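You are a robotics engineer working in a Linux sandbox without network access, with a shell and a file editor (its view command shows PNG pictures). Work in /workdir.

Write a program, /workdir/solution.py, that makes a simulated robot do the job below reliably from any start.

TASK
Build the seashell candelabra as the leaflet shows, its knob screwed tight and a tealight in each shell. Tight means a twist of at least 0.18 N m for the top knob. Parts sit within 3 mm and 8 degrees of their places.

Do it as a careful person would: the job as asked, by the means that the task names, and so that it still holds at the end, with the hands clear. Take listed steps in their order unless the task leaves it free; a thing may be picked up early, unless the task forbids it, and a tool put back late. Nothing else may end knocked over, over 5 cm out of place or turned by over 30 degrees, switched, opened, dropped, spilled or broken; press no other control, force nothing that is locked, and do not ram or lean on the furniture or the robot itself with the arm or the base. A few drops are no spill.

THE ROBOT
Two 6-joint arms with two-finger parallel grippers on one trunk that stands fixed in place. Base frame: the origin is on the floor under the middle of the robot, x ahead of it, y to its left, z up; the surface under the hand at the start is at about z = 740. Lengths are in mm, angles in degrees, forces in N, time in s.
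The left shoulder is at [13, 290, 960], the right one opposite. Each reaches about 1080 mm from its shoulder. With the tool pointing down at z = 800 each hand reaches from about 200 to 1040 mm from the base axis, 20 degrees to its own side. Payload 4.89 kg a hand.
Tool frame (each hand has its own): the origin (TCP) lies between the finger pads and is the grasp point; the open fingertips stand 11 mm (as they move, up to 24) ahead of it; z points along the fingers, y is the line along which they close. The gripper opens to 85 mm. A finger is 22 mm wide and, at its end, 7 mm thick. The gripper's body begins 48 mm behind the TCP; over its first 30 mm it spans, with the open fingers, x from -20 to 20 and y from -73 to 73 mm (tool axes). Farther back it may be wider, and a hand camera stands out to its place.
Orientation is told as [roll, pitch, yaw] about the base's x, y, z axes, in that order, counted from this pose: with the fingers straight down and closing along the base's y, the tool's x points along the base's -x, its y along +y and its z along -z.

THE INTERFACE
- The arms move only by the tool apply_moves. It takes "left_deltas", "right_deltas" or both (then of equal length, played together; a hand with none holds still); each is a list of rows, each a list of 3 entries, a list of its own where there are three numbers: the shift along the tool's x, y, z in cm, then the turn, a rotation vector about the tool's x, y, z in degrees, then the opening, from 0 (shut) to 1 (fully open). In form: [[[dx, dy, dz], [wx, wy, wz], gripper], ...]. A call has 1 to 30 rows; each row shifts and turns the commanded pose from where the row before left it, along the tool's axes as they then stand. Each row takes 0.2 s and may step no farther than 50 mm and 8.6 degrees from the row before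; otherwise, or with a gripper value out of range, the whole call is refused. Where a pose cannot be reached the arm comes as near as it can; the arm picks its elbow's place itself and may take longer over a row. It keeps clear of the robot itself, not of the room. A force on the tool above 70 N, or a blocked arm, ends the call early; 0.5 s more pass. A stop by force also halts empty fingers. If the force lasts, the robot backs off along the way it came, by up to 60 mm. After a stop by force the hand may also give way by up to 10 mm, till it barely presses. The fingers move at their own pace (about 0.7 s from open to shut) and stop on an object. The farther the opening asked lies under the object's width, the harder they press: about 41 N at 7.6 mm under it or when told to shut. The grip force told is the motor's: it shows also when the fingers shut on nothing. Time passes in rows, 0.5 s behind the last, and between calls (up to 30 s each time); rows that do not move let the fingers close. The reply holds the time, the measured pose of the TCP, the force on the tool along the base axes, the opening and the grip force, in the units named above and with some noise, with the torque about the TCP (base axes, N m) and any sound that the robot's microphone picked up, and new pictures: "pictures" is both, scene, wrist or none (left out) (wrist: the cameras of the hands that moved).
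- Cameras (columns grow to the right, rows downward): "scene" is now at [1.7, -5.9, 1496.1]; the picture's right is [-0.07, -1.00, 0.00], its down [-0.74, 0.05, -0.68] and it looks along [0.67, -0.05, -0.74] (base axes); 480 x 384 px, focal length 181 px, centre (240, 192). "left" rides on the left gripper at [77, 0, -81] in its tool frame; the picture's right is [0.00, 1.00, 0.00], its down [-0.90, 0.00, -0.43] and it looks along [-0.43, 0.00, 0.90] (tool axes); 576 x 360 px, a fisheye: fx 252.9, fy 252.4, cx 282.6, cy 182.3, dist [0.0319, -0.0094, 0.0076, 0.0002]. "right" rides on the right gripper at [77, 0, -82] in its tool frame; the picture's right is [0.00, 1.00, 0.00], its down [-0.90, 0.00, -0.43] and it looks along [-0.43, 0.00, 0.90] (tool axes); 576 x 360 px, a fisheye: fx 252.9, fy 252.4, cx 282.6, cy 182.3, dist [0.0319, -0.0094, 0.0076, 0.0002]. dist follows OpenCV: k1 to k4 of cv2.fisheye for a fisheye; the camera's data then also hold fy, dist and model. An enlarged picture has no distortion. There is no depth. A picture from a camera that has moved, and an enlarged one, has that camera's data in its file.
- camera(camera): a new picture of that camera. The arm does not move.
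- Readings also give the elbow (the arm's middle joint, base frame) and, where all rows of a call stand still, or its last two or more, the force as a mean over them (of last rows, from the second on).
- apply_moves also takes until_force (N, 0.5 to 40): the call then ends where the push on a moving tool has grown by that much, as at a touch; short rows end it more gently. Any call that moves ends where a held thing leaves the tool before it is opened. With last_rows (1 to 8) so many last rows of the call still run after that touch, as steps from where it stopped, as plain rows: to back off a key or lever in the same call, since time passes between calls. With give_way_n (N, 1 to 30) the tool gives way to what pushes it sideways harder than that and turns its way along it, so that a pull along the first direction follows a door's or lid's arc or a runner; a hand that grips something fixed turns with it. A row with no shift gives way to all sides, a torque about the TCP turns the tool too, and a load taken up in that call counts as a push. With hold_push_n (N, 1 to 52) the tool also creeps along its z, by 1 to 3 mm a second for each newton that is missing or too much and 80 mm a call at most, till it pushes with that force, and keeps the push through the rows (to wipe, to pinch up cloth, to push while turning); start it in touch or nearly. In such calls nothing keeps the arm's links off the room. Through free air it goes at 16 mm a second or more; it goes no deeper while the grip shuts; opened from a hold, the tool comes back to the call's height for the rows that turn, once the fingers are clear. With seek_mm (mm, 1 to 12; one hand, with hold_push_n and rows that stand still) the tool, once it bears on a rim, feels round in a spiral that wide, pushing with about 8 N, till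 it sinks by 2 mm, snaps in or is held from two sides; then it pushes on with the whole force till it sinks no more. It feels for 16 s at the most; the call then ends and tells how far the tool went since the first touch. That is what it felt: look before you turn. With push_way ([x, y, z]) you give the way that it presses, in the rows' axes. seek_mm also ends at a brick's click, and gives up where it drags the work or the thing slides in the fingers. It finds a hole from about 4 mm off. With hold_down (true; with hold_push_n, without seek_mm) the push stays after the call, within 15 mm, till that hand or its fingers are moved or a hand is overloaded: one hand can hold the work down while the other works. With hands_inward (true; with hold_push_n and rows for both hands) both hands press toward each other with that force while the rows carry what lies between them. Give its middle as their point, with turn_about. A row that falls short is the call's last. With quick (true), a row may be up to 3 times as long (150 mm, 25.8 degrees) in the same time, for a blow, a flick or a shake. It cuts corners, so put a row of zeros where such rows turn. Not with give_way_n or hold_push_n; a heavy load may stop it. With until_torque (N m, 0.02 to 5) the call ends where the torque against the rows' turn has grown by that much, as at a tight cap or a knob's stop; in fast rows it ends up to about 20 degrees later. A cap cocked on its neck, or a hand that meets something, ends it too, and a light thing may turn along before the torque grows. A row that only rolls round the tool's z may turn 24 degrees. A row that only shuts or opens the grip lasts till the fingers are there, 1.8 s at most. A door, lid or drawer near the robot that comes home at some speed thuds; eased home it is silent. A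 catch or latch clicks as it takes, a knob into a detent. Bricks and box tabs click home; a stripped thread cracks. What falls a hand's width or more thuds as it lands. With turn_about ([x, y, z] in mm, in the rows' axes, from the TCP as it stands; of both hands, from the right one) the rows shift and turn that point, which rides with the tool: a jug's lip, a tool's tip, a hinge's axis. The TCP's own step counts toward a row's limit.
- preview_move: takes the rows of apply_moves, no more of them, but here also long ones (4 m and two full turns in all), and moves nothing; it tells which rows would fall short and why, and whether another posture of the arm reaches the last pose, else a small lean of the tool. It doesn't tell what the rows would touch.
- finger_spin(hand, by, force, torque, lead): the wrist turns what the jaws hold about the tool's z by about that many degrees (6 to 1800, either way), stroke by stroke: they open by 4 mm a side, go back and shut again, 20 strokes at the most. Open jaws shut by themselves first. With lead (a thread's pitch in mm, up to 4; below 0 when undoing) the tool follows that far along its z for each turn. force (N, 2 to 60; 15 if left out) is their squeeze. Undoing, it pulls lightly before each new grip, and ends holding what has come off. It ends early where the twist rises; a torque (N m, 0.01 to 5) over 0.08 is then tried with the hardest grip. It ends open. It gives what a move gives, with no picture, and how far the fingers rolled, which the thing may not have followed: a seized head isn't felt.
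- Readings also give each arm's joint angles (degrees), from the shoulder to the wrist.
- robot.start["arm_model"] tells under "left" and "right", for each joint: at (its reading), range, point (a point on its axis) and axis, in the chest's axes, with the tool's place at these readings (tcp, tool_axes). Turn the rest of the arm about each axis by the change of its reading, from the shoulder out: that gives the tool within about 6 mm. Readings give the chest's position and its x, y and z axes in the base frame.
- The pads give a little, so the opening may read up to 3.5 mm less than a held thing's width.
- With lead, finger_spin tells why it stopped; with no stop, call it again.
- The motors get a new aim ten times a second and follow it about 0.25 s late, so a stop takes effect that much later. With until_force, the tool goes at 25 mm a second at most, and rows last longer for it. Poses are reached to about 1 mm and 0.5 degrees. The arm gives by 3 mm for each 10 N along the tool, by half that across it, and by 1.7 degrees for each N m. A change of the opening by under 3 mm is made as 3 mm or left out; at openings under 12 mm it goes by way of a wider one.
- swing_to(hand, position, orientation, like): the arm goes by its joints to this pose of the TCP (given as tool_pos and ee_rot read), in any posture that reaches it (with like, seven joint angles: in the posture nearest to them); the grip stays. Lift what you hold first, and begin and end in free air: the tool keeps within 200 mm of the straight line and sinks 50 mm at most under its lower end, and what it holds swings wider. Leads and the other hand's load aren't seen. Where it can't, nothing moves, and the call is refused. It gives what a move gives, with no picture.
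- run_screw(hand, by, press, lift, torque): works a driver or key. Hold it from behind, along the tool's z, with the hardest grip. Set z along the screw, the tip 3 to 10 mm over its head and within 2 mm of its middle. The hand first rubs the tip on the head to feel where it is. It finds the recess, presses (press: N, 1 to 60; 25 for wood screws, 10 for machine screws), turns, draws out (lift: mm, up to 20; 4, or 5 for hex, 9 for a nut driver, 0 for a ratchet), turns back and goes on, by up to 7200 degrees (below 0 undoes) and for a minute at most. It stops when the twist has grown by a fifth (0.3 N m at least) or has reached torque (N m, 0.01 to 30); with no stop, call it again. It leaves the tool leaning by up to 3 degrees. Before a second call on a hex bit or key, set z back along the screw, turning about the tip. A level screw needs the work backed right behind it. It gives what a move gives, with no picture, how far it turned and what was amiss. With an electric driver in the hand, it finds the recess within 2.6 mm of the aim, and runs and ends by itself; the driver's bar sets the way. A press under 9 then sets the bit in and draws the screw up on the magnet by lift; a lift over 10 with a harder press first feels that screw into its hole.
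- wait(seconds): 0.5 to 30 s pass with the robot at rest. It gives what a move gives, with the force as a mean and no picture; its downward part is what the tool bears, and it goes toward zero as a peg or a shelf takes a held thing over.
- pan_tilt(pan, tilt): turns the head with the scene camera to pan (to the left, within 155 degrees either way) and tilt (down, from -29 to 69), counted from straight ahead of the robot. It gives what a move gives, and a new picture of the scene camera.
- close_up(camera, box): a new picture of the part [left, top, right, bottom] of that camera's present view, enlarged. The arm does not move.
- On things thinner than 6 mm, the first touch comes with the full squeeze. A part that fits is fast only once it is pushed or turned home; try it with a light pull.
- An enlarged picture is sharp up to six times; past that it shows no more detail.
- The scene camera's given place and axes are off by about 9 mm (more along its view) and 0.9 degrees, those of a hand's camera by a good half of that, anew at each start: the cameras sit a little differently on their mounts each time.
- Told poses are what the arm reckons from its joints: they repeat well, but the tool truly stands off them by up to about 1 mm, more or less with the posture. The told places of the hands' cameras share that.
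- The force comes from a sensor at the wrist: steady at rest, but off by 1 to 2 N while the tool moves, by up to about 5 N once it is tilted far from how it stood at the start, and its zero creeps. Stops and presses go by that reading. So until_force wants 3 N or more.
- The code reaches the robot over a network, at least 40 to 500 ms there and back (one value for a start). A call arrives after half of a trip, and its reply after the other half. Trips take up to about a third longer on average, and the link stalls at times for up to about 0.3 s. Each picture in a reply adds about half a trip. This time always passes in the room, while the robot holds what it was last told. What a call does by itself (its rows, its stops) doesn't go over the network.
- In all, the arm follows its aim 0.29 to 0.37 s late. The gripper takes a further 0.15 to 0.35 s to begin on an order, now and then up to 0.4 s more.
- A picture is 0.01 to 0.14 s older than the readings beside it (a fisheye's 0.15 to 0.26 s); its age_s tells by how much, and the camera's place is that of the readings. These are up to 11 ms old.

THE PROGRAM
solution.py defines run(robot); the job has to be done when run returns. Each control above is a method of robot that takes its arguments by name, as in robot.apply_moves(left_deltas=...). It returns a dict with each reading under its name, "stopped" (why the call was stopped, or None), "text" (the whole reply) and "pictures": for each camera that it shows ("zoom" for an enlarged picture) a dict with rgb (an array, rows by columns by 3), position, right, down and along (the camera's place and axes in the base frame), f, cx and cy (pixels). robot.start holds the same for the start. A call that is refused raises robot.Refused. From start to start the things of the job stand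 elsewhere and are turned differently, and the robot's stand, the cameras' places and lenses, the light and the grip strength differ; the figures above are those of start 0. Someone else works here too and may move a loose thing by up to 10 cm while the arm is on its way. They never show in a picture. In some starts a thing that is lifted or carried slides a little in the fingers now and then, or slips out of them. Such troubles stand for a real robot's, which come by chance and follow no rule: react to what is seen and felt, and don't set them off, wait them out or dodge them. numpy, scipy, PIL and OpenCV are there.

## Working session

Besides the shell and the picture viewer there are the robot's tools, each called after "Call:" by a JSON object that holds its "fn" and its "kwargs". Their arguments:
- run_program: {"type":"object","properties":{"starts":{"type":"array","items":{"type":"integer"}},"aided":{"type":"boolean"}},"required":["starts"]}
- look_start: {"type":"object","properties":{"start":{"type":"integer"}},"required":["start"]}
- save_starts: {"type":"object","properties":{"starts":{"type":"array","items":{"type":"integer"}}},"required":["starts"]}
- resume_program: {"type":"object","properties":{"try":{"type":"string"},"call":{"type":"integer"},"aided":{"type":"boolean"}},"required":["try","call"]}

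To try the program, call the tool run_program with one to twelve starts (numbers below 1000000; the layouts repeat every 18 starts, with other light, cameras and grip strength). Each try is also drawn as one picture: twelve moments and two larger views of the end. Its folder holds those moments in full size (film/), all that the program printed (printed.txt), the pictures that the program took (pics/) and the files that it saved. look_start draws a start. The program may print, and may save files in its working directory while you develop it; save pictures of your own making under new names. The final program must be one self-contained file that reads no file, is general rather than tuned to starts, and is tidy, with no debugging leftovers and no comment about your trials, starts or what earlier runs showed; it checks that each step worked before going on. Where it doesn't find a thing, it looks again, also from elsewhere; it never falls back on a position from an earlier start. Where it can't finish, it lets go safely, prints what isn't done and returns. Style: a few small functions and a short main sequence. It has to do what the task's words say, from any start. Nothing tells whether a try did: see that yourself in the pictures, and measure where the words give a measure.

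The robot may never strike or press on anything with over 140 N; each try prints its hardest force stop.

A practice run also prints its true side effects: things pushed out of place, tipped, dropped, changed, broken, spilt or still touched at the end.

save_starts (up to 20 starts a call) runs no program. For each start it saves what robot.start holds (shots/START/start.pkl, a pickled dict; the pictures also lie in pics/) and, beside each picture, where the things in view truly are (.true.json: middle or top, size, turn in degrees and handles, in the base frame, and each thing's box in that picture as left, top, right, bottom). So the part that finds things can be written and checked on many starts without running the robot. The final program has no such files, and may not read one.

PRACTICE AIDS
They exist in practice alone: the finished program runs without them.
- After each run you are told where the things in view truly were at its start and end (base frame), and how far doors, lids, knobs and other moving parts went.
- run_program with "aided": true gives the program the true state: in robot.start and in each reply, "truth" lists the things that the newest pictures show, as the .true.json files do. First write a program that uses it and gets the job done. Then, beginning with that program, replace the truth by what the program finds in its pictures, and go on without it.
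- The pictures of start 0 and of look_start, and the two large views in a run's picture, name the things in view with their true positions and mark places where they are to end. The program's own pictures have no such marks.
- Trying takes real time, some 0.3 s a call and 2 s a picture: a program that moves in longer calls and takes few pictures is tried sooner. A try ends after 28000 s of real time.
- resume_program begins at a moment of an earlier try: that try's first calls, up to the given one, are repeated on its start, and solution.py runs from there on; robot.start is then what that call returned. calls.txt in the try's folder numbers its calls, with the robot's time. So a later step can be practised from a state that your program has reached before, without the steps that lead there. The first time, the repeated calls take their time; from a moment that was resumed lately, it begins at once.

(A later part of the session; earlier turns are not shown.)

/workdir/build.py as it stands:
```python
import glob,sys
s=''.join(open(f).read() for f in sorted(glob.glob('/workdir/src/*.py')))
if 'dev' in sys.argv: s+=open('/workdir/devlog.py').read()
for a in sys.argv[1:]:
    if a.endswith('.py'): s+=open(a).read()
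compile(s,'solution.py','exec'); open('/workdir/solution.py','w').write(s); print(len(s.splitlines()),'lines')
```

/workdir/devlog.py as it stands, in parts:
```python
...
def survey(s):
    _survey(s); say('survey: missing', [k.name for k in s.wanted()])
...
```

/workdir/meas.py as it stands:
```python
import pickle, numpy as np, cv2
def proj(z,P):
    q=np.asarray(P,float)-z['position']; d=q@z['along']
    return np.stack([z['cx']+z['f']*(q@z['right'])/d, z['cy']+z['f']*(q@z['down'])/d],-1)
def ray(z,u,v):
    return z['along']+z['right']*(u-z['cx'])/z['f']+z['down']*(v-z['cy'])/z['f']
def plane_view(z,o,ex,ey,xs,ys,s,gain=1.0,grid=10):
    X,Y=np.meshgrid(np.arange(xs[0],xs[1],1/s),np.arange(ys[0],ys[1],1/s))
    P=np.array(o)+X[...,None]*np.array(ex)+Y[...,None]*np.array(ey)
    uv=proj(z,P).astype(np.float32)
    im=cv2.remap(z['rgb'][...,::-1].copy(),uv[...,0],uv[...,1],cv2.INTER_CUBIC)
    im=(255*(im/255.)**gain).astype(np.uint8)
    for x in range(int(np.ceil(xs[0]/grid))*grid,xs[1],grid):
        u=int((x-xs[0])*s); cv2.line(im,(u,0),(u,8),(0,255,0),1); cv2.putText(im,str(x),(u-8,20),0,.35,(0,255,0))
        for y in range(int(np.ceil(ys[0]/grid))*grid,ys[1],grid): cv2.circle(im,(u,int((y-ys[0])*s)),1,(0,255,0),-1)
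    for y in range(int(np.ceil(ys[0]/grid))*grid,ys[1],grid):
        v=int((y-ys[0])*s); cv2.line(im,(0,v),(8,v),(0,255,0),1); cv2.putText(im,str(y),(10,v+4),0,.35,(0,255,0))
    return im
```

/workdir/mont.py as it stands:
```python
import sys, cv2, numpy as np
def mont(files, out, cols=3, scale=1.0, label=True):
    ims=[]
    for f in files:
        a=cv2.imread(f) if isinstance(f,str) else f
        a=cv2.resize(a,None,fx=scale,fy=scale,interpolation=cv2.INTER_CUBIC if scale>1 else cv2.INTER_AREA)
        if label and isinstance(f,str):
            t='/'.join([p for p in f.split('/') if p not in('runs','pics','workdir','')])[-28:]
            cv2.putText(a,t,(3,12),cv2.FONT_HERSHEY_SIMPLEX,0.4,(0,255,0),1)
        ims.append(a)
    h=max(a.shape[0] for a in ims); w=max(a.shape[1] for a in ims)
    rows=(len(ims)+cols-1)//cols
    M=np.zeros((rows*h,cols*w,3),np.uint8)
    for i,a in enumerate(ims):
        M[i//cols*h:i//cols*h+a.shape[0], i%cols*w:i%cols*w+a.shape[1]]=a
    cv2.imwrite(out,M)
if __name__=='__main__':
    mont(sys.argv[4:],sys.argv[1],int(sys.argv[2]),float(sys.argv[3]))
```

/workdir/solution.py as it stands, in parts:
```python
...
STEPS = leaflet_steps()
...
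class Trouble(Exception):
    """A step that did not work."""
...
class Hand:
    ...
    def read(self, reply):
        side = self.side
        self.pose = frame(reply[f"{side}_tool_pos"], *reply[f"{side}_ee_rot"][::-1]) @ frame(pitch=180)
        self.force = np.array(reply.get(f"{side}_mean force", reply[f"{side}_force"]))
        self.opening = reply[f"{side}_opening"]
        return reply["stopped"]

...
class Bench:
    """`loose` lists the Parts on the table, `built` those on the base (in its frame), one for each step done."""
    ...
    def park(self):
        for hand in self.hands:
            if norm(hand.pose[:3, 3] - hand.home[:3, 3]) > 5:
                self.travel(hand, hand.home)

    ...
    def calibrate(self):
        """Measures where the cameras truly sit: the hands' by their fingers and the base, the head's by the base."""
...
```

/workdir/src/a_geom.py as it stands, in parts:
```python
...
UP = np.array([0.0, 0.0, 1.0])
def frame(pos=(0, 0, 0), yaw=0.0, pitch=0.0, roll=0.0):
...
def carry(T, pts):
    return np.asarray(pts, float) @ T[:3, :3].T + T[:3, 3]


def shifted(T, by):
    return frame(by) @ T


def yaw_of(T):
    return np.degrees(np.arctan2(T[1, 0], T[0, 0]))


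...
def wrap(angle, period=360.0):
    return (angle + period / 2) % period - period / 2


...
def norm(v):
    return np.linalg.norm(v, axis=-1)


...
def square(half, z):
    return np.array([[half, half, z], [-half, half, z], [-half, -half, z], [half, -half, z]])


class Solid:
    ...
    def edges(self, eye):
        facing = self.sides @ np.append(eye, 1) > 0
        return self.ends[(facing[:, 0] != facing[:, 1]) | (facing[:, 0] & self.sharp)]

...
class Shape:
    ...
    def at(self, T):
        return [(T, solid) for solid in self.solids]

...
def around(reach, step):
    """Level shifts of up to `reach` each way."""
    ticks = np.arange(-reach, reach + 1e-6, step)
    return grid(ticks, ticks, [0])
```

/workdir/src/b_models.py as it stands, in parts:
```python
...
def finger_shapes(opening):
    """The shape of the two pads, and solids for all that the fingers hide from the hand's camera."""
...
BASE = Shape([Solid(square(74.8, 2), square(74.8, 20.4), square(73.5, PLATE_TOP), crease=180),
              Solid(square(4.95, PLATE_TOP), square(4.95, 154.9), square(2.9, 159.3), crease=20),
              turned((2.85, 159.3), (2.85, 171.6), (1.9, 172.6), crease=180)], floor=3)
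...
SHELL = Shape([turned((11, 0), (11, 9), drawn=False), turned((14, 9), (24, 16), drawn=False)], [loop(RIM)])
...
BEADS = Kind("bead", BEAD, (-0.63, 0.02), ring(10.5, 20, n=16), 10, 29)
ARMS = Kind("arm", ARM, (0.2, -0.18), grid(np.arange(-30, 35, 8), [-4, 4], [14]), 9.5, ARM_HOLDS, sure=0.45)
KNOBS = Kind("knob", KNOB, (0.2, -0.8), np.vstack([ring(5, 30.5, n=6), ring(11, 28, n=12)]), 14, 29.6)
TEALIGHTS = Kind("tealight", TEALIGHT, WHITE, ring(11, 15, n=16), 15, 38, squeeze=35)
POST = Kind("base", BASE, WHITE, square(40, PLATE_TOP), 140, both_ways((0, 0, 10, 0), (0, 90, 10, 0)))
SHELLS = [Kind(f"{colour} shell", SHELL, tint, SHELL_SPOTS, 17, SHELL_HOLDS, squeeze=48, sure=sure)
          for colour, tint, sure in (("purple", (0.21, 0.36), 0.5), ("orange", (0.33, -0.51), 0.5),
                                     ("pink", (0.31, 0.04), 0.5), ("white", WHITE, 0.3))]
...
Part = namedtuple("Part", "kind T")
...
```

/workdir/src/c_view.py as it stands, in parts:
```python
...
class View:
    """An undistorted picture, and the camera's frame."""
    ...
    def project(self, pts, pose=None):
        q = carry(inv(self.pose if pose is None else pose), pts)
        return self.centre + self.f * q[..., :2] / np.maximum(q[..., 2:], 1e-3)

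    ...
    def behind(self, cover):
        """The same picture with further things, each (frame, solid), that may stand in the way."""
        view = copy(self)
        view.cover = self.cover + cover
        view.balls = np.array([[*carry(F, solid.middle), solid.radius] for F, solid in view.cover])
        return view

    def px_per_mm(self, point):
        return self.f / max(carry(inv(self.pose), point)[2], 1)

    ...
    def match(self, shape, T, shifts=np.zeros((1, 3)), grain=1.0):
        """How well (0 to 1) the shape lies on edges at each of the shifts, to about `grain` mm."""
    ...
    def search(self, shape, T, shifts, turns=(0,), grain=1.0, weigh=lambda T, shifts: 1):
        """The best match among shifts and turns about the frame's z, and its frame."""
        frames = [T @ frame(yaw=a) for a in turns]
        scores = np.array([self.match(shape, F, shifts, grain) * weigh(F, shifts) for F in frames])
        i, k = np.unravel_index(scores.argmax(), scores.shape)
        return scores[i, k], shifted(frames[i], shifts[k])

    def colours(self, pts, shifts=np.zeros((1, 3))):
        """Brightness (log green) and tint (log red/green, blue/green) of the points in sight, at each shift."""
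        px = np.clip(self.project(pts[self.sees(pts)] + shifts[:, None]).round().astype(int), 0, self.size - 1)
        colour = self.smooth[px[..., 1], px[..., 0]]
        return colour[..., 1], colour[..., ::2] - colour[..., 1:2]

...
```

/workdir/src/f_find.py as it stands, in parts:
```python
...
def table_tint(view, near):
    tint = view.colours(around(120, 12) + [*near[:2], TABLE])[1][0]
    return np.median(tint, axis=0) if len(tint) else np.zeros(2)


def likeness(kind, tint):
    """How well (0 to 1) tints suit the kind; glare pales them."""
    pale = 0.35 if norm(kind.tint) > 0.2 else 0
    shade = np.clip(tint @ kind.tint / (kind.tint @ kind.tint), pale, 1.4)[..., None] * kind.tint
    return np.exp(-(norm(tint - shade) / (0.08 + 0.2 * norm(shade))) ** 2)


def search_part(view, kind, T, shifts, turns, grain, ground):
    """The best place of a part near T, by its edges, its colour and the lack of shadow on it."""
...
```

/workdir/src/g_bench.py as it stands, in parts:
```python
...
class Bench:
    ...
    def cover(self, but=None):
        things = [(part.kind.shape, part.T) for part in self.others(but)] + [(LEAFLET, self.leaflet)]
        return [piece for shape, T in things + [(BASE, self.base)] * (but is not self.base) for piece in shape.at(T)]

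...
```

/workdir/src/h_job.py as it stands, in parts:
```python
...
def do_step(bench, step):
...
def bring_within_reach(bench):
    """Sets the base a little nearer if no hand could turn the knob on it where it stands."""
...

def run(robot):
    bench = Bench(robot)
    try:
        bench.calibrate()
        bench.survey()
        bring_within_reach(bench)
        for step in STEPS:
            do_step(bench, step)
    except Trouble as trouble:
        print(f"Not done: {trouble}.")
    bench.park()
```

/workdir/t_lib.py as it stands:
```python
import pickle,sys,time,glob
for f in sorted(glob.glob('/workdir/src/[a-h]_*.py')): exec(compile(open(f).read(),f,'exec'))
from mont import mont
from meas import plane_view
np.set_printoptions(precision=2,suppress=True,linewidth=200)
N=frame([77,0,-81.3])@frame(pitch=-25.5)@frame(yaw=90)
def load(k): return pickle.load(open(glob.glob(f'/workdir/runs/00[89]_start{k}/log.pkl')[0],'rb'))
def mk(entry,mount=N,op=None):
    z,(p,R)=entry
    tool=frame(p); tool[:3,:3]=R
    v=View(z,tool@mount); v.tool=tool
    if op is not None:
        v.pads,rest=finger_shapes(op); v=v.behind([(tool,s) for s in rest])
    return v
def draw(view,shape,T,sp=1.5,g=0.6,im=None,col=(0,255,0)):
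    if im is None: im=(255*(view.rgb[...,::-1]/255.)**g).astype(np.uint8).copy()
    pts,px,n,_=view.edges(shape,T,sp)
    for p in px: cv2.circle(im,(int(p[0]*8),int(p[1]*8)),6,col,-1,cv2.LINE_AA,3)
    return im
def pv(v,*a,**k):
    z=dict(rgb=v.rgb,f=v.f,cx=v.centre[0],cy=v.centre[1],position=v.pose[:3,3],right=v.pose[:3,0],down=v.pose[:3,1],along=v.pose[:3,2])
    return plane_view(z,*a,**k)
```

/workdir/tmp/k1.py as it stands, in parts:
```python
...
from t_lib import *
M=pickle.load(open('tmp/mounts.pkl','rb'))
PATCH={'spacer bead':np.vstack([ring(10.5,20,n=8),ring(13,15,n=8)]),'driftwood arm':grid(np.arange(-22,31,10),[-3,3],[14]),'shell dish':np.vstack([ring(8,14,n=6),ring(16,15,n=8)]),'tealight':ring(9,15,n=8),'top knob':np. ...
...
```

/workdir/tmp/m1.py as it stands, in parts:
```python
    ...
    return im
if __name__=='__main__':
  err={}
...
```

```bash
cd /workdir && python3 - <<'E'
s=open('src/h_job.py').read()
old=s[s.index('def run(robot)'):]
new='''def get_ready(bench):
    for _ in range(4):
        try:
            bench.calibrate()
            bench.survey()
            return bring_within_reach(bench)
        except Trouble as trouble:
            print(f"Getting ready: {trouble}; trying again")
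    raise Trouble("the base could not be measured")


def run(robot):
    bench = Bench(robot)
    try:
        get_ready(bench)
        for step in STEPS:
            do_step(bench, step)
    except Trouble as trouble:
        print(f"Not done: {trouble}.")
    bench.park()
'''
open('src/h_job.py','w').write(s.replace(old,new))
E
python3 build.py dev
```

```text
1266 lines
```

Call:
{"fn": "run_program", "kwargs": {"starts": [0], "aided": true}}

```text
start 0: the program ran to its end; ended at 962 s after 406 calls; force stops 0; side effects: none; picture: runs/016_start0/film.png
truly, at the start (base frame, mm): candelabra base middle [656.0, 6.0, 826.0], turned 0.0 degrees; spacer bead middle [556.0, 167.0, 750.0], turned -53.0 degrees; driftwood arm middle [857.0, -35.0, 751.0], turned -15.0 degrees; shell dish middle [1047.0, -491.0, 750.0], turned -57.0 degrees; tealight middle [706.0, -254.0, 748.0], turned 144.0 degrees; spacer bead middle [764.0, 431.0, 750.0], turned 131.0 degrees; driftwood arm middle [827.0, 213.0, 751.0], turned -109.0 degrees; shell dish middle [586.0, -157.0, 750.0], turned 52.0 degrees; tealight middle [770.0, -474.0, 748.0], turned -143.0 degrees; spacer bead middle [660.0, 215.0, 750.0], turned -68.0 degrees; driftwood arm middle [730.0, 321.0, 751.0], turned -161.0 degrees; shell dish middle [887.0, -446.0, 750.0], turned 94.0 degrees; spacer bead middle [838.0, 37.0, 750.0], turned 72.0 degrees; driftwood arm middle [893.0, 369.0, 751.0], turned 117.0 degrees; shell dish middle [777.0, -132.0, 750.0], turned 124.0 degrees; tealight middle [772.0, -345.0, 748.0], turned 12.0 degrees
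truly, at the end (base frame, mm): candelabra base middle [656.0, 6.0, 826.0], turned 0.0 degrees; spacer bead middle [656.0, 6.0, 807.0], turned -69.0 degrees; driftwood arm middle [656.0, 48.0, 898.0], turned 89.0 degrees; shell dish middle [572.0, 6.0, 807.0], turned -35.0 degrees; tealight middle [706.0, -254.0, 748.0], turned 144.0 degrees; spacer bead middle [656.0, 6.0, 842.0], turned -155.0 degrees; driftwood arm middle [655.0, -36.0, 828.0], turned -91.0 degrees; shell dish middle [578.0, -160.0, 750.0], turned -180.0 degrees; tealight middle [770.0, -474.0, 748.0], turned -143.0 degrees; spacer bead middle [656.0, 6.0, 772.0], turned -71.0 degrees; driftwood arm middle [614.0, 7.0, 793.0], turned 179.0 degrees; shell dish middle [887.0, -446.0, 750.0], turned 94.0 degrees; tealight middle [854.0, -123.0, 748.0], turned -102.0 degrees; spacer bead middle [655.0, 6.0, 877.0], turned -6.0 degrees; driftwood arm middle [698.0, 5.0, 863.0], turned -1.0 degrees; shell dish middle [777.0, -132.0, 750.0], turned 124.0 degrees
.3 27.3 25.5 24.5 23.2 22.5 21.2 14.8 13.8 12.9 10.8 10.0 9.1 8.7[0,2,2] 6.4[0,1,1] 5.4 4.2 1.2 0.4 -0.1[0,0,2] -0.3[0,1,4] -0.3[0,2,7] -0.6[-1,1,8]
[ 635| 637]   locate arm 0.55 d [-0.3  3.   0. ] -0.2 | err [-0.4  1.4 14. ] yaw 1 tilt 9
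[ 635| 637] step 8 knob at [787.8  98.5] left (0, 0) tilt 0 cost 0.0 
[ 643| 642]   locate knob 0.80 d [ 5.  -1.1  0. ] -0.0 
[ 653| 650]   took, opening 29.5
[ 656| 654]   load 0.64 d [ 0.8  0.  -0.4] pitch 0.7 nominal 
[ 656| 654]   base 0.65 d [-0.2  1.4] -0.5 | err [-0.4  0.3  0. ] yaw -1 tilt 0
[ 676| 697]   ease side [-0.8  0.1] 5.8 4.7 3.3 2.6 1.4 -0.2 -1.3 -2.4[-2,-1,0] -2.4[-1,-1,4] -2.4[-1,0,6]
[ 741| 863]    ! finger_spin None 1070.0
[ 807| 969]    ! finger_spin None 900.0
[ 843|1023]    ! finger_spin the twist at the wrist rose to the torque asked for 228.0
spin the twist at the wrist rose to the torque asked for 164.21731098823784
[ 846|1026]   locate knob 0.76 d [-0.8 -0.4  0. ] 0.0 
[ 846|1026] step 9 purple shell at [1046.  -486.1] right (0, 0) tilt 30 cost 2.2 restage [ 580. -280.]
[ 855|1033]   locate purple shell 0.68 d [ 0.2 -5.   0. ] -177.4 | err [-3.2  1.2  0. ] yaw -150 tilt 0
[ 855|1033] step 9 purple shell at [1046.2 -491.1] right (0, 180) tilt 40 cost 2.8 
[ 858|1035]   locate purple shell 0.71 d [-0.6  0.2  0. ] 4.5 | err [-3.9  1.3  0. ] yaw -146 tilt 0
[ 869|1043]   took, opening 56.5
[ 874|1049]   load 0.60 d [-1.5  0.   2.4] pitch -0.6 nominal | err [-3.8  0.6  0.6] yaw -146 tilt 0
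[ 874|1049]   locate arm 0.74 d [-0.5 -0.9  0. ] 0.2 | err [-1.4 -1.1  0. ] yaw 0 tilt 0
[ 897|1084]   ease side [ 0.7 -0.1] 11.4 10.2 9.4 8.1 6.0 5.7[1,0,3] 5.6[1,0,3] 2.9[2,2,0] 1.6 0.4 0.1[0,0,2] 0.1[1,0,6]
[ 902|1089]   locate purple shell 0.58 d [ 1.2 -0.3  0. ] 3.7 | err [-3.5 -0.1  0. ] yaw -142 tilt 0
[ 902|1090] step 10 orange shell at [ 585.8 -159.1] left (0, 180) tilt 0 cost 1.4 
[ 911|1096]   locate orange shell 0.82 d [-1.9 -0.1  0. ] 2.5 | err [-0.4  0.   0. ] yaw 1 tilt 0
[ 922|1105]   took, opening 56.5
[ 930|1115]   load 0.80 d [-1.1  0.   0.7] pitch -0.5 nominal | err [-0.3 -0.   0.3] yaw -0 tilt 0
[ 930|1115]   locate arm 0.36 d [ 3.2 -1.1  0. ] -5.0 | err [ 3.3 -1.3  0. ] yaw -5 tilt 0
orange shell: the arm is not where it was; trying again
[ 950|1135]   ease side [ 0.3 -0.1] 25.9 1.8 0.8 -0.2[0,1,2] -0.2[-1,1,5] -0.2[-1,2,7] -0.3[-1,0,9] -0.3[1,-1,8]
[ 959|1145]   base 0.39 d [-9.5  5.2] 5.1 | err [ 20.4 -11.3   0. ] yaw -11 tilt 0
Not done: the base is not in sight.
[ 959|1145] END built 10
```

```bash
cd /workdir && cut -c1-230 runs/016_start0/printed.txt | head -150
```

```text
[   6|   9]   base 0.86 d [3.4 0.9] -0.0 | err [-9.3 -2.3  0. ] yaw -0 tilt 0
[  20|  19] mount [-7.9  1.8  8. ] | err [-0.2  0.1  0. ] yaw -1 tilt 0
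[  36|  30] mount [ -0.3   0.3 -10.2] | err [-0.4  0.3  0. ] yaw -0 tilt 0
[  41|  33]   base 0.86 d [ 0.1 -0.2] 0.1 | err [-9.2 -2.5  0. ] yaw -0 tilt 0
[  41|  60] survey: missing []
[  41|  61] step 0 bead at [658.6 213.9] left (0, 0) tilt 40 cost 2.0 
[  72|  76]   locate bead 0.78 d [0.4 1.5 0. ] -0.0 | err [-1.   0.4  0. ] yaw 68 tilt 0
[  82|  82]   took, opening 28.8
[  86|  87]   load 0.57 d [-6.   0.   5.2] pitch 3.6 nominal | err [-1.2 -0.6  0.1] yaw 69 tilt 1
[  86|  87]   base 0.88 d [0.5 0.7] -0.4 | err [0.1 0.9 0. ] yaw -1 tilt 0
[ 117| 114]    ! apply_moves stopped in row 5 (left hand): the force on the tool changed by as much as was asked; the commanded pose now lies on the row's line, as far along as the tool got 
[ 121| 118]    ! apply_moves stopped in row 5 (left hand): the force on the tool changed by as much as was asked; the commanded pose now lies on the row's line, as far along as the tool got 
[ 129| 126]    ! apply_moves stopped in row 10 (left hand): the force on the tool changed by as much as was asked; the commanded pose now lies on the row's line, as far along as the tool got 
[ 132| 130]    ! apply_moves stopped in row 7 (left hand): the force on the tool changed by as much as was asked; the commanded pose now lies on the row's line, as far along as the tool got 
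[ 143| 140]   ease side [-1.7 -0.1] 154.5 153.2 151.2 150.2 149.1 148.2 147.0 139.8 138.5 137.7 136.6 134.7 133.8 132.7 132.1[0,-1,2] 129.8[-1,-2,0] 119.4! 119.3[-3,0,2] 108.6[1,-1,-1]! 108.1[-3,0,0] 63.7 35.3! 34.2 17.4! 16.5 2.5
[ 148| 144]   locate bead 0.77 d [-0.6  0.1  0. ] -0.0 | err [-0.4  0.   0. ] yaw -111 tilt 0
[ 148| 144] step 1 arm at [728.  319.5] left (-7, 180) tilt 20 cost 1.1 
[ 153| 148]   locate arm 0.71 d [1.7 1.  0. ] 0.5 | err [-0.3 -0.6  0. ] yaw -1 tilt 0
[ 163| 154]   took, opening 15.8
[ 167| 158]   load 0.72 d [ 0.6  0.  -0.8] pitch 0.5 nominal | err [-0.8 -0.   0.8] yaw -0 tilt 1
[ 167| 158]   base 0.60 d [ 1.1 -0.4] -0.2 | err [1.2 0.5 0. ] yaw -1 tilt 0
[ 217| 204]   ease side [-2.7 -0.5] 133.8 132.6 131.6 130.4 129.6 128.4 127.5 126.4 119.5 118.6 117.4 116.2 115.3 114.3 114.1[-5,1,4] 110.9[-2,-1,0] 109.8[-1,-1,0] 65.2[-1,-1,0] 20.6 1.7 0.9 0.2 0.1[-1,0,4] -0.0[-2,1,6] -0.2[0,1,8
[ 222| 208]   locate arm 0.69 d [-3.  -0.4  0. ] 0.2 | err [-2.3 -0.3  5. ] yaw -1 tilt 3
[ 222| 209] step 2 bead at [555.8 165.9] left (0, 0) tilt 40 cost 2.0 
[ 226| 212]   locate bead 0.79 d [-1.4  1.5  0. ] -0.0 | err [-1.7  0.3  0. ] yaw 53 tilt 0
[ 236| 219]   took, opening 28.8
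[ 240| 223]   load 0.49 d [ 2.5  0.  -0.8] pitch 5.7 nominal | err [-1.4  0.   0.5] yaw 53 tilt 0
[ 240| 223]   base 0.82 d [-1.3  0.3] 0.1 | err [-0.1  0.8  0. ] yaw -1 tilt 0
[ 285| 270]   ease side [-1.   0.1] 119.1 118.0 116.9 115.7 114.7 112.9 112.0 104.8 103.8 102.6 101.6 100.7[-1,1,0] 99.4[-1,1,0] 97.4 96.9 95.7 94.7[-1,1,0] 49.2[-2,-1,1] 5.0 1.6 0.8 0.0[0,0,1] -0.1[0,0,5]
[ 290| 275]   locate bead 0.68 d [-1.3  0.4  0. ] 0.0 | err [-0.4  0.2  0. ] yaw -23 tilt 3
[ 290| 275] step 3 arm at [825.  212.5] left (-7, 180) tilt 20 cost 1.5 
[ 295| 279]   locate arm 0.69 d [ 2.2 -0.7  0. ] -1.2 | err [ 0.2 -1.2  0. ] yaw -0 tilt 0
[ 306| 286]   took, opening 15.8
[ 309| 290]   load 0.75 d [ 0.2  0.  -0.4] pitch -0.1 nominal | err [-0.1 -1.4  0.2] yaw 0 tilt 0
[ 309| 290]   base 0.53 d [-0.4  0.6] -0.2 | err [-0.5  1.4  0. ] yaw -1 tilt 0
[ 355| 341]   ease side [ 0.  -0.9] 98.6 97.5 96.2 95.4 94.3 92.3 91.0 85.4 84.4 83.3 82.2 80.2 79.6 79.2[1,-1,1] 78.1[1,-2,2] 76.0[1,-3,2] 75.0 74.1 29.2 1.3[1,0,1] 0.3[2,1,1] 0.1[1,1,3] -0.1[-1,1,6] -0.1[1,-1,8]
[ 360| 345]   locate arm 0.60 d [ 0.3 -2.7  0. ] 0.3 | err [ 0.2 -1.7  5. ] yaw -1 tilt 3
[ 360| 346] step 4 bead at [760.  429.3] left (0, 15) tilt 40 cost 2.1 
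[ 365| 349]   locate bead 0.68 d [2.7 1.7 0. ] 0.0 | err [-1.3  0.   0. ] yaw -131 tilt 0
[ 375| 356]   took, opening 29.2
[ 378| 361]   load 0.56 d [ 2.3  0.  -1.1] pitch 9.4 nominal | err [-0.3 -2.   0.4] yaw -131 tilt 0
[ 378| 361]   base 0.83 d [-0.2 -1.5] 0.2 | err [-0.8 -0.1  0. ] yaw -1 tilt 0
[ 420| 405]   ease side [ 1.  -0.9] 84.1 83.2 82.2 80.4 79.1 78.3 77.2 76.1 69.9 67.9 67.0 66.1 65.1 63.9 62.4 62.1[1,0,3] 59.6 15.4[2,-2,1] 1.6 0.6 0.2[1,1,5] 0.1[0,1,8]
[ 425| 409]   locate bead 0.71 d [ 0.1 -0.9  0. ] -0.0 | err [-0.7 -1.   0. ] yaw 154 tilt 2
[ 425| 410] step 5 arm at [890.  368.5] left (-7, 0) tilt 0 cost 0.8 
[ 429| 412]   locate arm 0.68 d [2.3 0.4 0. ] -0.9 | err [-0.7 -0.1  0. ] yaw 0 tilt 0
[ 439| 419]   took, opening 15.8
[ 444| 425]   load 0.73 d [0.  0.  0.3] pitch -0.2 nominal | err [ 0.5 -0.6  0.6] yaw 0 tilt 1
[ 444| 425]   base 0.74 d [0.6 0.5] -0.1 | err [-0.2  0.5  0. ] yaw -1 tilt 0
[ 486| 468]   ease side [0.  0.7] 63.3 62.3 61.0 60.1 58.3 57.1 56.2 50.0 49.0 48.0 46.9 44.9 43.9 42.9[-1,0,1] 41.7 40.7 39.5 2.0 0.9 0.4[0,0,2] 0.1[0,0,5] 0.0[0,1,7]
[ 490| 473]   locate arm 0.58 d [0.1 0.  0. ] -0.2 | err [ 0.4 -0.1  5. ] yaw -1 tilt 3
[ 490| 474] step 6 bead at [837.6  37.5] left (0, 75) tilt 0 cost 0.5 
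[ 494| 477]   locate bead 0.66 d [ 0.9 -0.9  0. ] 0.0 | err [ 0.5 -0.4  0. ] yaw -72 tilt 0
[ 505| 485]   took, opening 29.2
[ 509| 490]   load 0.68 d [ 0.4  0.  -1.5] pitch -2.2 nominal | err [-1.  -0.3 -0.5] yaw -72 tilt 0
[ 509| 490]   base 0.80 d [-0.1  0.1] 0.0 | err [-0.3  0.6  0. ] yaw -1 tilt 0
[ 551| 536]   ease side [-0.1 -0.4] 48.5 47.4 46.3 45.2 44.3 43.3[0,-1,-1] 41.3 35.3[-1,0,-1] 34.4[0,-1,-1] 33.3 32.3 30.3 29.1 28.2 27.0 26.0 24.3 2.4 1.6 0.5 -0.4[-1,0,2] -0.4[-1,0,4] -0.5[-1,1,6]
[ 556| 542]   locate bead 0.75 d [-0.1 -0.3  0. ] 0.0 | err [-0.4  0.2  0. ] yaw 94 tilt 1
[ 556| 542] step 7 arm at [844.  -32.5] right (-7, 180) tilt 0 cost 1.1 
[ 565| 548]   locate arm 0.72 d [13.5 -3.2  0. ] -0.3 | err [ 0.5 -0.8  0. ] yaw 1 tilt 0
[ 565| 548] step 7 arm at [857.5 -35.8] right (-7, 180) tilt 0 cost 1.5 
[ 567| 550]   locate arm 0.74 d [-0.1  0.   0. ] -0.1 | err [ 0.4 -0.7  0. ] yaw 1 tilt 0
[ 578| 557]   took, opening 15.8
[ 588| 568]   load 0.73 d [-0.6  0.  -2.6] pitch -3.3 nominal | err [0.5 0.9 0.7] yaw 0 tilt 0
[ 588| 568]   base 0.57 d [ 0.1 -1.7] 0.6 | err [-0.2 -1.1  0. ] yaw -0 tilt 0
[ 630| 630]   ease side [0.  1.3] 29.5 28.3 27.3 25.5 24.5 23.2 22.5 21.2 14.8 13.8 12.9 10.8 10.0 9.1 8.7[0,2,2] 6.4[0,1,1] 5.4 4.2 1.2 0.4 -0.1[0,0,2] -0.3[0,1,4] -0.3[0,2,7] -0.6[-1,1,8]
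[ 635| 637]   locate arm 0.55 d [-0.3  3.   0. ] -0.2 | err [-0.4  1.4 14. ] yaw 1 tilt 9
[ 635| 637] step 8 knob at [787.8  98.5] left (0, 0) tilt 0 cost 0.0 
[ 643| 642]   locate knob 0.80 d [ 5.  -1.1  0. ] -0.0 
[ 653| 650]   took, opening 29.5
[ 656| 654]   load 0.64 d [ 0.8  0.  -0.4] pitch 0.7 nominal 
[ 656| 654]   base 0.65 d [-0.2  1.4] -0.5 | err [-0.4  0.3  0. ] yaw -1 tilt 0
[ 676| 697]   ease side [-0.8  0.1] 5.8 4.7 3.3 2.6 1.4 -0.2 -1.3 -2.4[-2,-1,0] -2.4[-1,-1,4] -2.4[-1,0,6]
[ 741| 863]    ! finger_spin None 1070.0
[ 807| 969]    ! finger_spin None 900.0
[ 843|1023]    ! finger_spin the twist at the wrist rose to the torque asked for 228.0
spin the twist at the wrist rose to the torque asked for 164.21731098823784
[ 846|1026]   locate knob 0.76 d [-0.8 -0.4  0. ] 0.0 
[ 846|1026] step 9 purple shell at [1046.  -486.1] right (0, 0) tilt 30 cost 2.2 restage [ 580. -280.]
[ 855|1033]   locate purple shell 0.68 d [ 0.2 -5.   0. ] -177.4 | err [-3.2  1.2  0. ] yaw -150 tilt 0
[ 855|1033] step 9 purple shell at [1046.2 -491.1] right (0, 180) tilt 40 cost 2.8 
[ 858|1035]   locate purple shell 0.71 d [-0.6  0.2  0. ] 4.5 | err [-3.9  1.3  0. ] yaw -146 tilt 0
[ 869|1043]   took, opening 56.5
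[ 874|1049]   load 0.60 d [-1.5  0.   2.4] pitch -0.6 nominal | err [-3.8  0.6  0.6] yaw -146 tilt 0
[ 874|1049]   locate arm 0.74 d [-0.5 -0.9  0. ] 0.2 | err [-1.4 -1.1  0. ] yaw 0 tilt 0
[ 897|1084]   ease side [ 0.7 -0.1] 11.4 10.2 9.4 8.1 6.0 5.7[1,0,3] 5.6[1,0,3] 2.9[2,2,0] 1.6 0.4 0.1[0,0,2] 0.1[1,0,6]
[ 902|1089]   locate purple shell 0.58 d [ 1.2 -0.3  0. ] 3.7 | err [-3.5 -0.1  0. ] yaw -142 tilt 0
[ 902|1090] step 10 orange shell at [ 585.8 -159.1] left (0, 180) tilt 0 cost 1.4 
[ 911|1096]   locate orange shell 0.82 d [-1.9 -0.1  0. ] 2.5 | err [-0.4  0.   0. ] yaw 1 tilt 0
[ 922|1105]   took, opening 56.5
[ 930|1115]   load 0.80 d [-1.1  0.   0.7] pitch -0.5 nominal | err [-0.3 -0.   0.3] yaw -0 tilt 0
[ 930|1115]   locate arm 0.36 d [ 3.2 -1.1  0. ] -5.0 | err [ 3.3 -1.3  0. ] yaw -5 tilt 0
orange shell: the arm is not where it was; trying again
[ 950|1135]   ease side [ 0.3 -0.1] 25.9 1.8 0.8 -0.2[0,1,2] -0.2[-1,1,5] -0.2[-1,2,7] -0.3[-1,0,9] -0.3[1,-1,8]
[ 959|1145]   base 0.39 d [-9.5  5.2] 5.1 | err [ 20.4 -11.3   0. ] yaw -11 tilt 0
Not done: the base is not in sight.
[ 959|1145] END built 10
```

```bash
cd /workdir
cat >> t_lib.py <<'E'
KINDS={k.name:k for k in [BEADS,ARMS,KNOBS,TEALIGHTS,POST]+SHELLS}
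def recs(run): return pickle.load(open(f'/workdir/runs/{run}/recs.pkl','rb'))
def rview(r):
    """view (fingers as cover), bench, hand dict"""
    b=Bench.__new__(Bench); b.base,b.leaflet,b.table=r['base'],r['leaflet'],r['table']
    b.loose=[Part(KINDS[n],T) for n,T in r['loose']]; b.built=[Part(KINDS[n],T) for n,T in r['built']]
    v=View(r['pic'],r['pose']); h=None
    if r['tool'] is not None:
        h=dict(min(r['hands'],key=lambda h:norm(h['pose'][:3,3]-r['tool'][:3,3])))
        pads,f=finger_shapes(h['opening']); v=v.behind([(r['tool'],s) for s in f]); v.tool,v.pads=r['tool'],pads
        if h['load']: h['load']=Part(KINDS[h['load'][0]],h['load'][1])
    return v,b,h
def rdraw(r,g=.6):
    v,b,h=rview(r); s,T=r['result']
    if r['tag']=='load': v=v.behind(b.cover()); im=draw(v,h['load'].kind.shape,v.tool@T,1,g,col=(0,0,255)); im=draw(v,h['load'].kind.shape,v.tool@h['load'].T,1,im=im)
    else:
        c=b.cover(b.base if r['tag']=='base' else r['T'])
        if h and h['load']: c+=h['load'].kind.shape.at(v.tool@h['load'].T)
        im=draw(v.behind(c),BASE if r['tag']=='base' else KINDS[r['kind']].shape,T,1.5,g)
    cv2.putText(im,f"{r['tag']} {r.get('kind','')} {s:.2f}",(4,20),0,.6,(0,0,255),2)
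    return cv2.resize(im,(576,576)) if im.shape[0]!=576 else im
E
cat > tmp/r.py <<'E'
import sys; sys.path.insert(0,'/workdir')
from t_lib import *
R=recs(sys.argv[1])
if len(sys.argv)==2:
    print(' '.join(f"{i}:{r['tag']}/{r.get('kind','')[:3]}/{r['result'][0]:.2f}" for i,r in enumerate(R)))
else: mont([rdraw(R[int(i)]) for i in sys.argv[2:]],'/workdir/tmp/a.png',3,.85)
E
python3 tmp/r.py 016_start0; python3 tmp/r.py 016_start0 3 11 39 40 42 46
```

```text
0:base//0.86 1:base//0.86 2:locate/bea/0.78 3:load//0.57 4:base//0.88 5:locate/bea/0.77 6:locate/arm/0.71 7:load//0.72 8:base//0.60 9:locate/arm/0.69 10:locate/bea/0.79 11:load//0.49 12:base//0.82 13:locate/bea/0.68 14:locate/arm/0.69 15:load//0.75 16:base//0.53 17:locate/arm/0.60 18:locate/bea/0.68 19:load//0.56 20:base//0.83 21:locate/bea/0.71 22:locate/arm/0.68 23:load//0.73 24:base//0.74 25:locate/arm/0.58 26:locate/bea/0.66 27:load//0.68 28:base//0.80 29:locate/bea/0.75 30:locate/arm/0.72 31:locate/arm/0.74 32:load//0.73 33:base//0.57 34:locate/arm/0.55 35:locate/kno/0.80 36:load//0.64 37:base//0.65 38:locate/kno/0.76 39:locate/pur/0.68 40:locate/pur/0.71 41:load//0.60 42:locate/arm/0.74 43:locate/pur/0.58 44:locate/ora/0.82 45:load//0.80 46:locate/arm/0.36 47:base//0.39
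```

View /workdir/tmp/a.png

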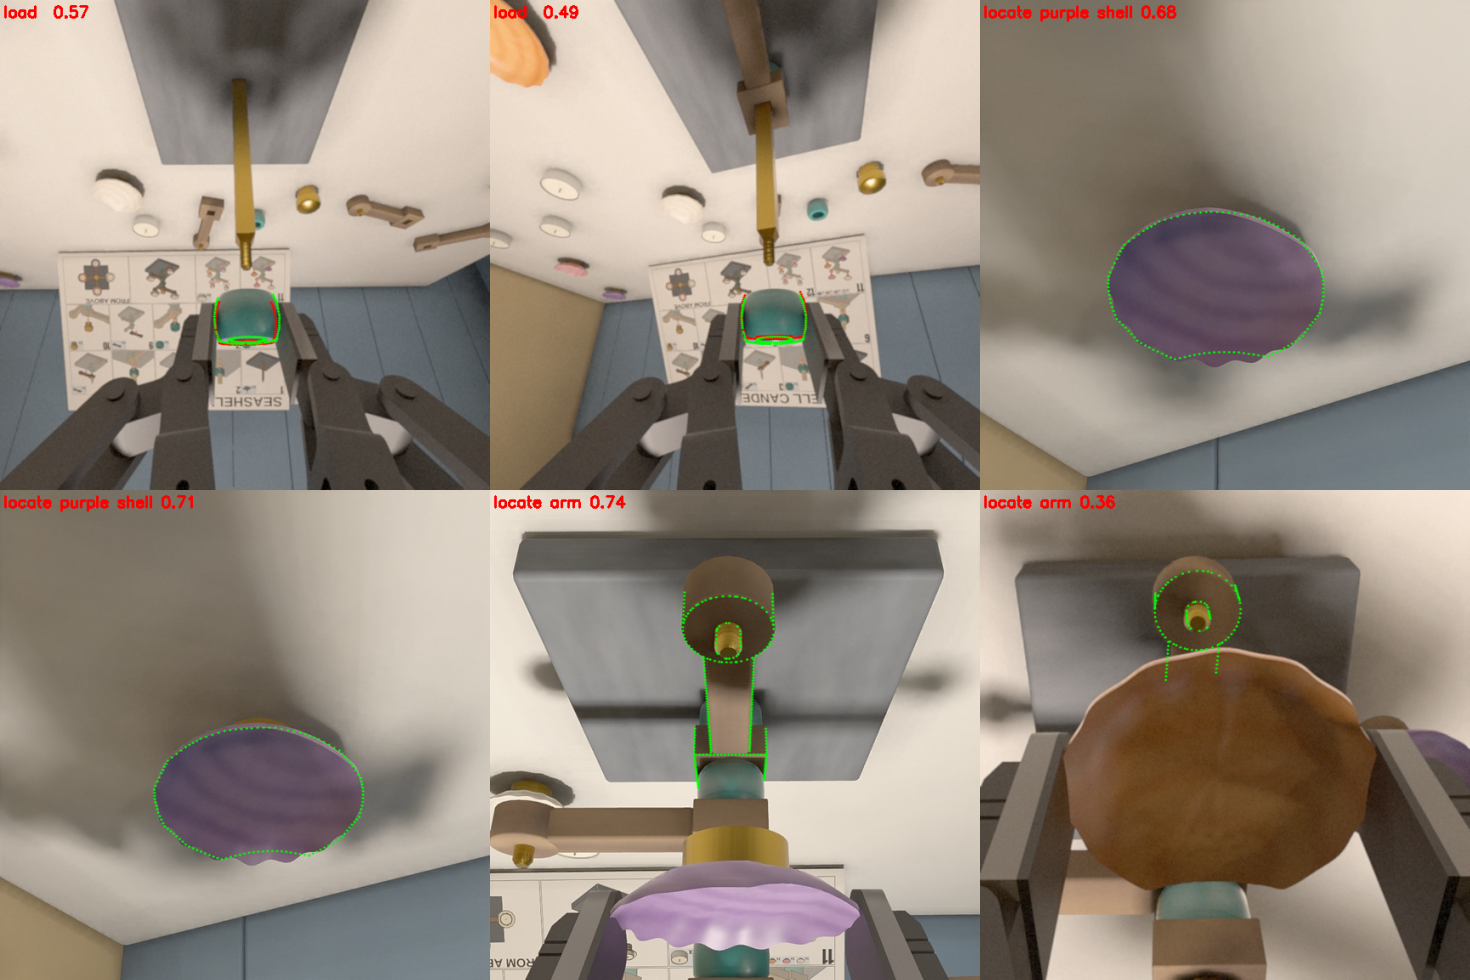

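```bash
cd /workdir && cat > tmp/y1.py <<'E'
import sys; sys.path.insert(0,'/workdir')
from t_lib import *
M=pickle.load(open('tmp/mounts.pkl','rb'))
def cases():
    R=recs('016_start0')
    for i in (39,40):
        v,b,h=rview(R[i]); yield f'r{i}',v,frame([1047,-491,740],-57)@frame([-2.8,0,0])
    for k in range(18):
        L=load(k)
        for key in L:
            if 'look' in key and key[-1].isdigit():
                t=L[key+'_t']
                if 'shell' in t['name']:
                    t=min([u for u in L[key+'_truth'] if 'shell' in u['name']] or [t],key=lambda u:norm(np.array(u['centre'])-t['centre']))
                    v=mk(L[key],M[k,key.split('_')[0]],L[key+'_op']); P=frame([*t['centre'][:2],740],t['yaw'])@frame([-2.8,0,0])
                    if v.edges(SHELL,P,2)[3]>.8: yield f'{k}{key[0]}',v,P
INNER=np.array([p for p in around(22,1.5) if norm(p)<22]); INNER[:,2]=13+5.5*(norm(INNER)/28)**2
def rings(v,T,umbo=-24,sc=1.0):
    s=sc*v.px_per_mm(T[:3,3]); 
    if not hasattr(v,'G'): g=cv2.GaussianBlur(v.log[...,1],(0,0),s); v.G=g-cv2.GaussianBlur(g,(0,0),3*s); v.G=cv2.GaussianBlur(v.G,(0,0),.1)
    r=INNER-[umbo,0,0]; r[:,2]=0; r/=norm(r)[:,None]; t=np.cross(UP,r)
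    def val(p): px=v.project(carry(T,p)).astype(np.float32); return cv2.remap(v.G,px[None,:,0],px[None,:,1],1)[0]
    a=val(INNER+.7*r)-val(INNER-.7*r); b=val(INNER+.7*t)-val(INNER-.7*t)
    return np.mean((a*a-b*b)/(a*a+b*b+1e-5))
if __name__=='__main__':
  for name,v,P in cases():
    g=table_tint(v,P[:3,3]); kind=max(SHELLS,key=lambda s:likeness(s,np.median(v.colours(carry(P,s.spots))[1][0],axis=0)-g)+0.01*norm(s.tint))
    t0=time.time()
    _,T=search_part(v,kind,shifted(P,[4,-3,0])@frame(yaw=77),around(12,1.5),(0,),2,g)
    C=T@frame([1.5,0,0]); turns=np.arange(0,360,4); out=[]
    for a in turns:
        out.append(v.search(SHELL,frame(C[:3,3],yaw_of(P)+a)@frame([-1.5,0,0]),around(3,.6),grain=.5))
    s=np.array([o[0] for o in out]); rg=np.array([rings(v,o[1]) for o in out]); d=np.abs(wrap(turns))
    print(name,kind.name[:3],f'edge best {wrap(turns[s.argmax()]):4.0f} true {s[d<=8].max():.2f} false {s[d>14].max():.2f}@{wrap(turns[d>14][s[d>14].argmax()]):4.0f} | rings best {wrap(turns[rg.argmax()]):4.0f} true {rg[0]:.2f} opp {rg[45]:.2f} min {rg.min():.2f}  {time.time()-t0:.1f}s')
E
python3 tmp/y1.py
```

```text
r39 pur edge best    0 true 0.77 false 0.75@  24 | rings best    8 true 0.49 opp 0.09 min -0.41  0.2s
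r40 pur edge best  -24 true 0.77 false 0.77@ -24 | rings best    4 true 0.50 opp 0.07 min -0.40  0.2s
0r ora edge best    0 true 0.81 false 0.72@  24 | rings best    0 true 0.32 opp -0.09 min -0.14  0.3s
0r whi edge best    0 true 0.63 false 0.48@ -24 | rings best    0 true 0.13 opp 0.07 min -0.13  0.2s
1r pin edge best    0 true 0.78 false 0.65@ -24 | rings best    0 true 0.39 opp -0.05 min -0.18  0.2s
1r whi edge best    0 true 0.71 false 0.55@  24 | rings best   -8 true 0.13 opp -0.02 min -0.15  0.3s
2r whi edge best    0 true 0.56 false 0.44@  24 | rings best    0 true 0.18 opp 0.01 min -0.13  0.3s
5r pin edge best  -40 true 0.24 false 0.28@ -40 | rings best   28 true 0.11 opp 0.12 min -0.23  0.3s
5r whi edge best -116 true 0.44 false 0.50@-116 | rings best    0 true 0.17 opp -0.06 min -0.11  0.3s
6r pur edge best    0 true 0.80 false 0.68@ -24 | rings best    0 true 0.34 opp -0.14 min -0.14  0.2s
6r ora edge best    0 true 0.85 false 0.72@ -24 | rings best   -4 true 0.39 opp 0.03 min -0.26  0.3s
7r whi edge best    8 true 0.51 false 0.50@  16 | rings best    0 true 0.11 opp -0.02 min -0.16  0.3s
8r ora edge best    0 true 0.84 false 0.70@  24 | rings best   12 true 0.27 opp -0.14 min -0.19  0.3s
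8r pin edge best    0 true 0.77 false 0.67@  24 | rings best  -12 true 0.22 opp -0.15 min -0.15  0.3s
9r pur edge best    0 true 0.74 false 0.65@  24 | rings best    0 true 0.39 opp 0.01 min -0.22  0.3s
9r pin edge best    0 true 0.79 false 0.69@  24 | rings best   -4 true 0.25 opp -0.10 min -0.13  0.3s
11r pin edge best    0 true 0.71 false 0.61@ -24 | rings best    4 true 0.34 opp -0.08 min -0.19  0.3s
11r whi edge best   72 true 0.21 false 0.29@  72 | rings best   16 true 0.08 opp -0.10 min -0.15  0.3s
12r pur edge best    0 true 0.80 false 0.68@ -24 | rings best   -4 true 0.12 opp -0.08 min -0.16  0.3s
12r ora edge best    0 true 0.83 false 0.72@  24 | rings best    0 true 0.47 opp -0.02 min -0.26  0.3s
12r pin edge best    0 true 0.68 false 0.56@ -24 | rings best    0 true 0.46 opp -0.01 min -0.24  0.3s
13r ora edge best    0 true 0.84 false 0.71@  24 | rings best    0 true 0.19 opp -0.11 min -0.14  0.3s
15r pur edge best    0 true 0.76 false 0.66@ -24 | rings best   -8 true 0.24 opp -0.00 min -0.22  0.3s
15r ora edge best    0 true 0.86 false 0.71@ -24 | rings best   -8 true 0.24 opp -0.04 min -0.18  0.2s
15r pin edge best    0 true 0.72 false 0.60@  24 | rings best   -4 true 0.46 opp 0.01 min -0.22  0.2s
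16r pur edge best    0 true 0.75 false 0.61@ -24 | rings best  -12 true 0.28 opp -0.17 min -0.20  0.2s
16r ora edge best    0 true 0.84 false 0.74@ -24 | rings best   -4 true 0.31 opp -0.07 min -0.16  0.2s
16r pin edge best    0 true 0.72 false 0.58@ -24 | rings best    4 true 0.17 opp -0.11 min -0.14  0.2s
17r pur edge best    0 true 0.77 false 0.66@ -24 | rings best   -8 true 0.29 opp -0.05 min -0.14  0.2s
```

```bash
cd /workdir && cat > tmp/y2.py <<'E'
import sys; sys.path.insert(0,'/workdir'); sys.path.insert(0,'/workdir/tmp')
from y1 import *
C=list(cases()); ims=[]
for name,v,P in C:
    if v.match(SHELL,P,around(2,.5),.6).max()<.6: ims.append(draw(v,SHELL,P,3,g=1))
mont(ims,'tmp/a.png',3,.7)
def rings2(v,T,umbo,sc,eps,G={}):
    s=sc*v.px_per_mm(T[:3,3]); key=(id(v),sc)
    if key not in G: g=cv2.GaussianBlur(v.log[...,1],(0,0),s); G[key]=g-cv2.GaussianBlur(g,(0,0),3*s)
    r=INNER-[umbo,0,0]; r[:,2]=0; r/=norm(r)[:,None]; t=np.cross(UP,r)
    def val(p): px=v.project(carry(T,p)).astype(np.float32); return cv2.remap(G[key],px[None,:,0],px[None,:,1],1)[0]
    a=val(INNER+.7*r)-val(INNER-.7*r); b=val(INNER+.7*t)-val(INNER-.7*t)
    e=a*a+b*b
    return np.mean((a*a-b*b)/(e+eps*np.median(e)+1e-8))
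turns=np.arange(-40,41,2)
for umbo in (-18,-24,-30):
  for sc in (.6,1,1.5):
    for eps in (.3,2):
        err=[];amp=[]
        for name,v,P in C:
            if name in('5r','11r') : continue
            r=np.array([rings2(v,P@frame([1.5,0,0],a)@frame([-1.5,0,0]),umbo,sc,eps) for a in turns]); err.append(turns[r.argmax()]); amp.append(r.max())
        print(umbo,sc,eps,'rms',np.sqrt(np.mean(np.square(err))).round(1),'max',np.abs(err).max(),'amp',np.min(amp).round(2),np.median(amp).round(2))
E
python3 tmp/y2.py
```

```text
-18 0.6 0.3 rms 19.6 max 40 amp 0.01 0.16
-18 0.6 2 rms 20.9 max 40 amp 0.0 0.07
-18 1 0.3 rms 7.0 max 14 amp 0.05 0.24
-18 1 2 rms 8.1 max 14 amp 0.01 0.12
-18 1.5 0.3 rms 5.4 max 12 amp 0.07 0.25
-18 1.5 2 rms 8.1 max 24 amp 0.03 0.13
-24 0.6 0.3 rms 14.2 max 34 amp -0.01 0.14
-24 0.6 2 rms 17.5 max 40 amp -0.01 0.07
-24 1 0.3 rms 5.5 max 10 amp 0.1 0.24
-24 1 2 rms 6.1 max 12 amp 0.03 0.11
-24 1.5 0.3 rms 4.0 max 10 amp 0.12 0.25
-24 1.5 2 rms 5.8 max 16 amp 0.07 0.13
-30 0.6 0.3 rms 15.9 max 40 amp 0.01 0.13
-30 0.6 2 rms 17.4 max 40 amp -0.0 0.06
-30 1 0.3 rms 5.7 max 18 amp 0.09 0.22
-30 1 2 rms 7.1 max 18 amp 0.03 0.1
-30 1.5 0.3 rms 4.7 max 12 amp 0.13 0.25
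-30 1.5 2 rms 6.0 max 16 amp 0.06 0.12
```

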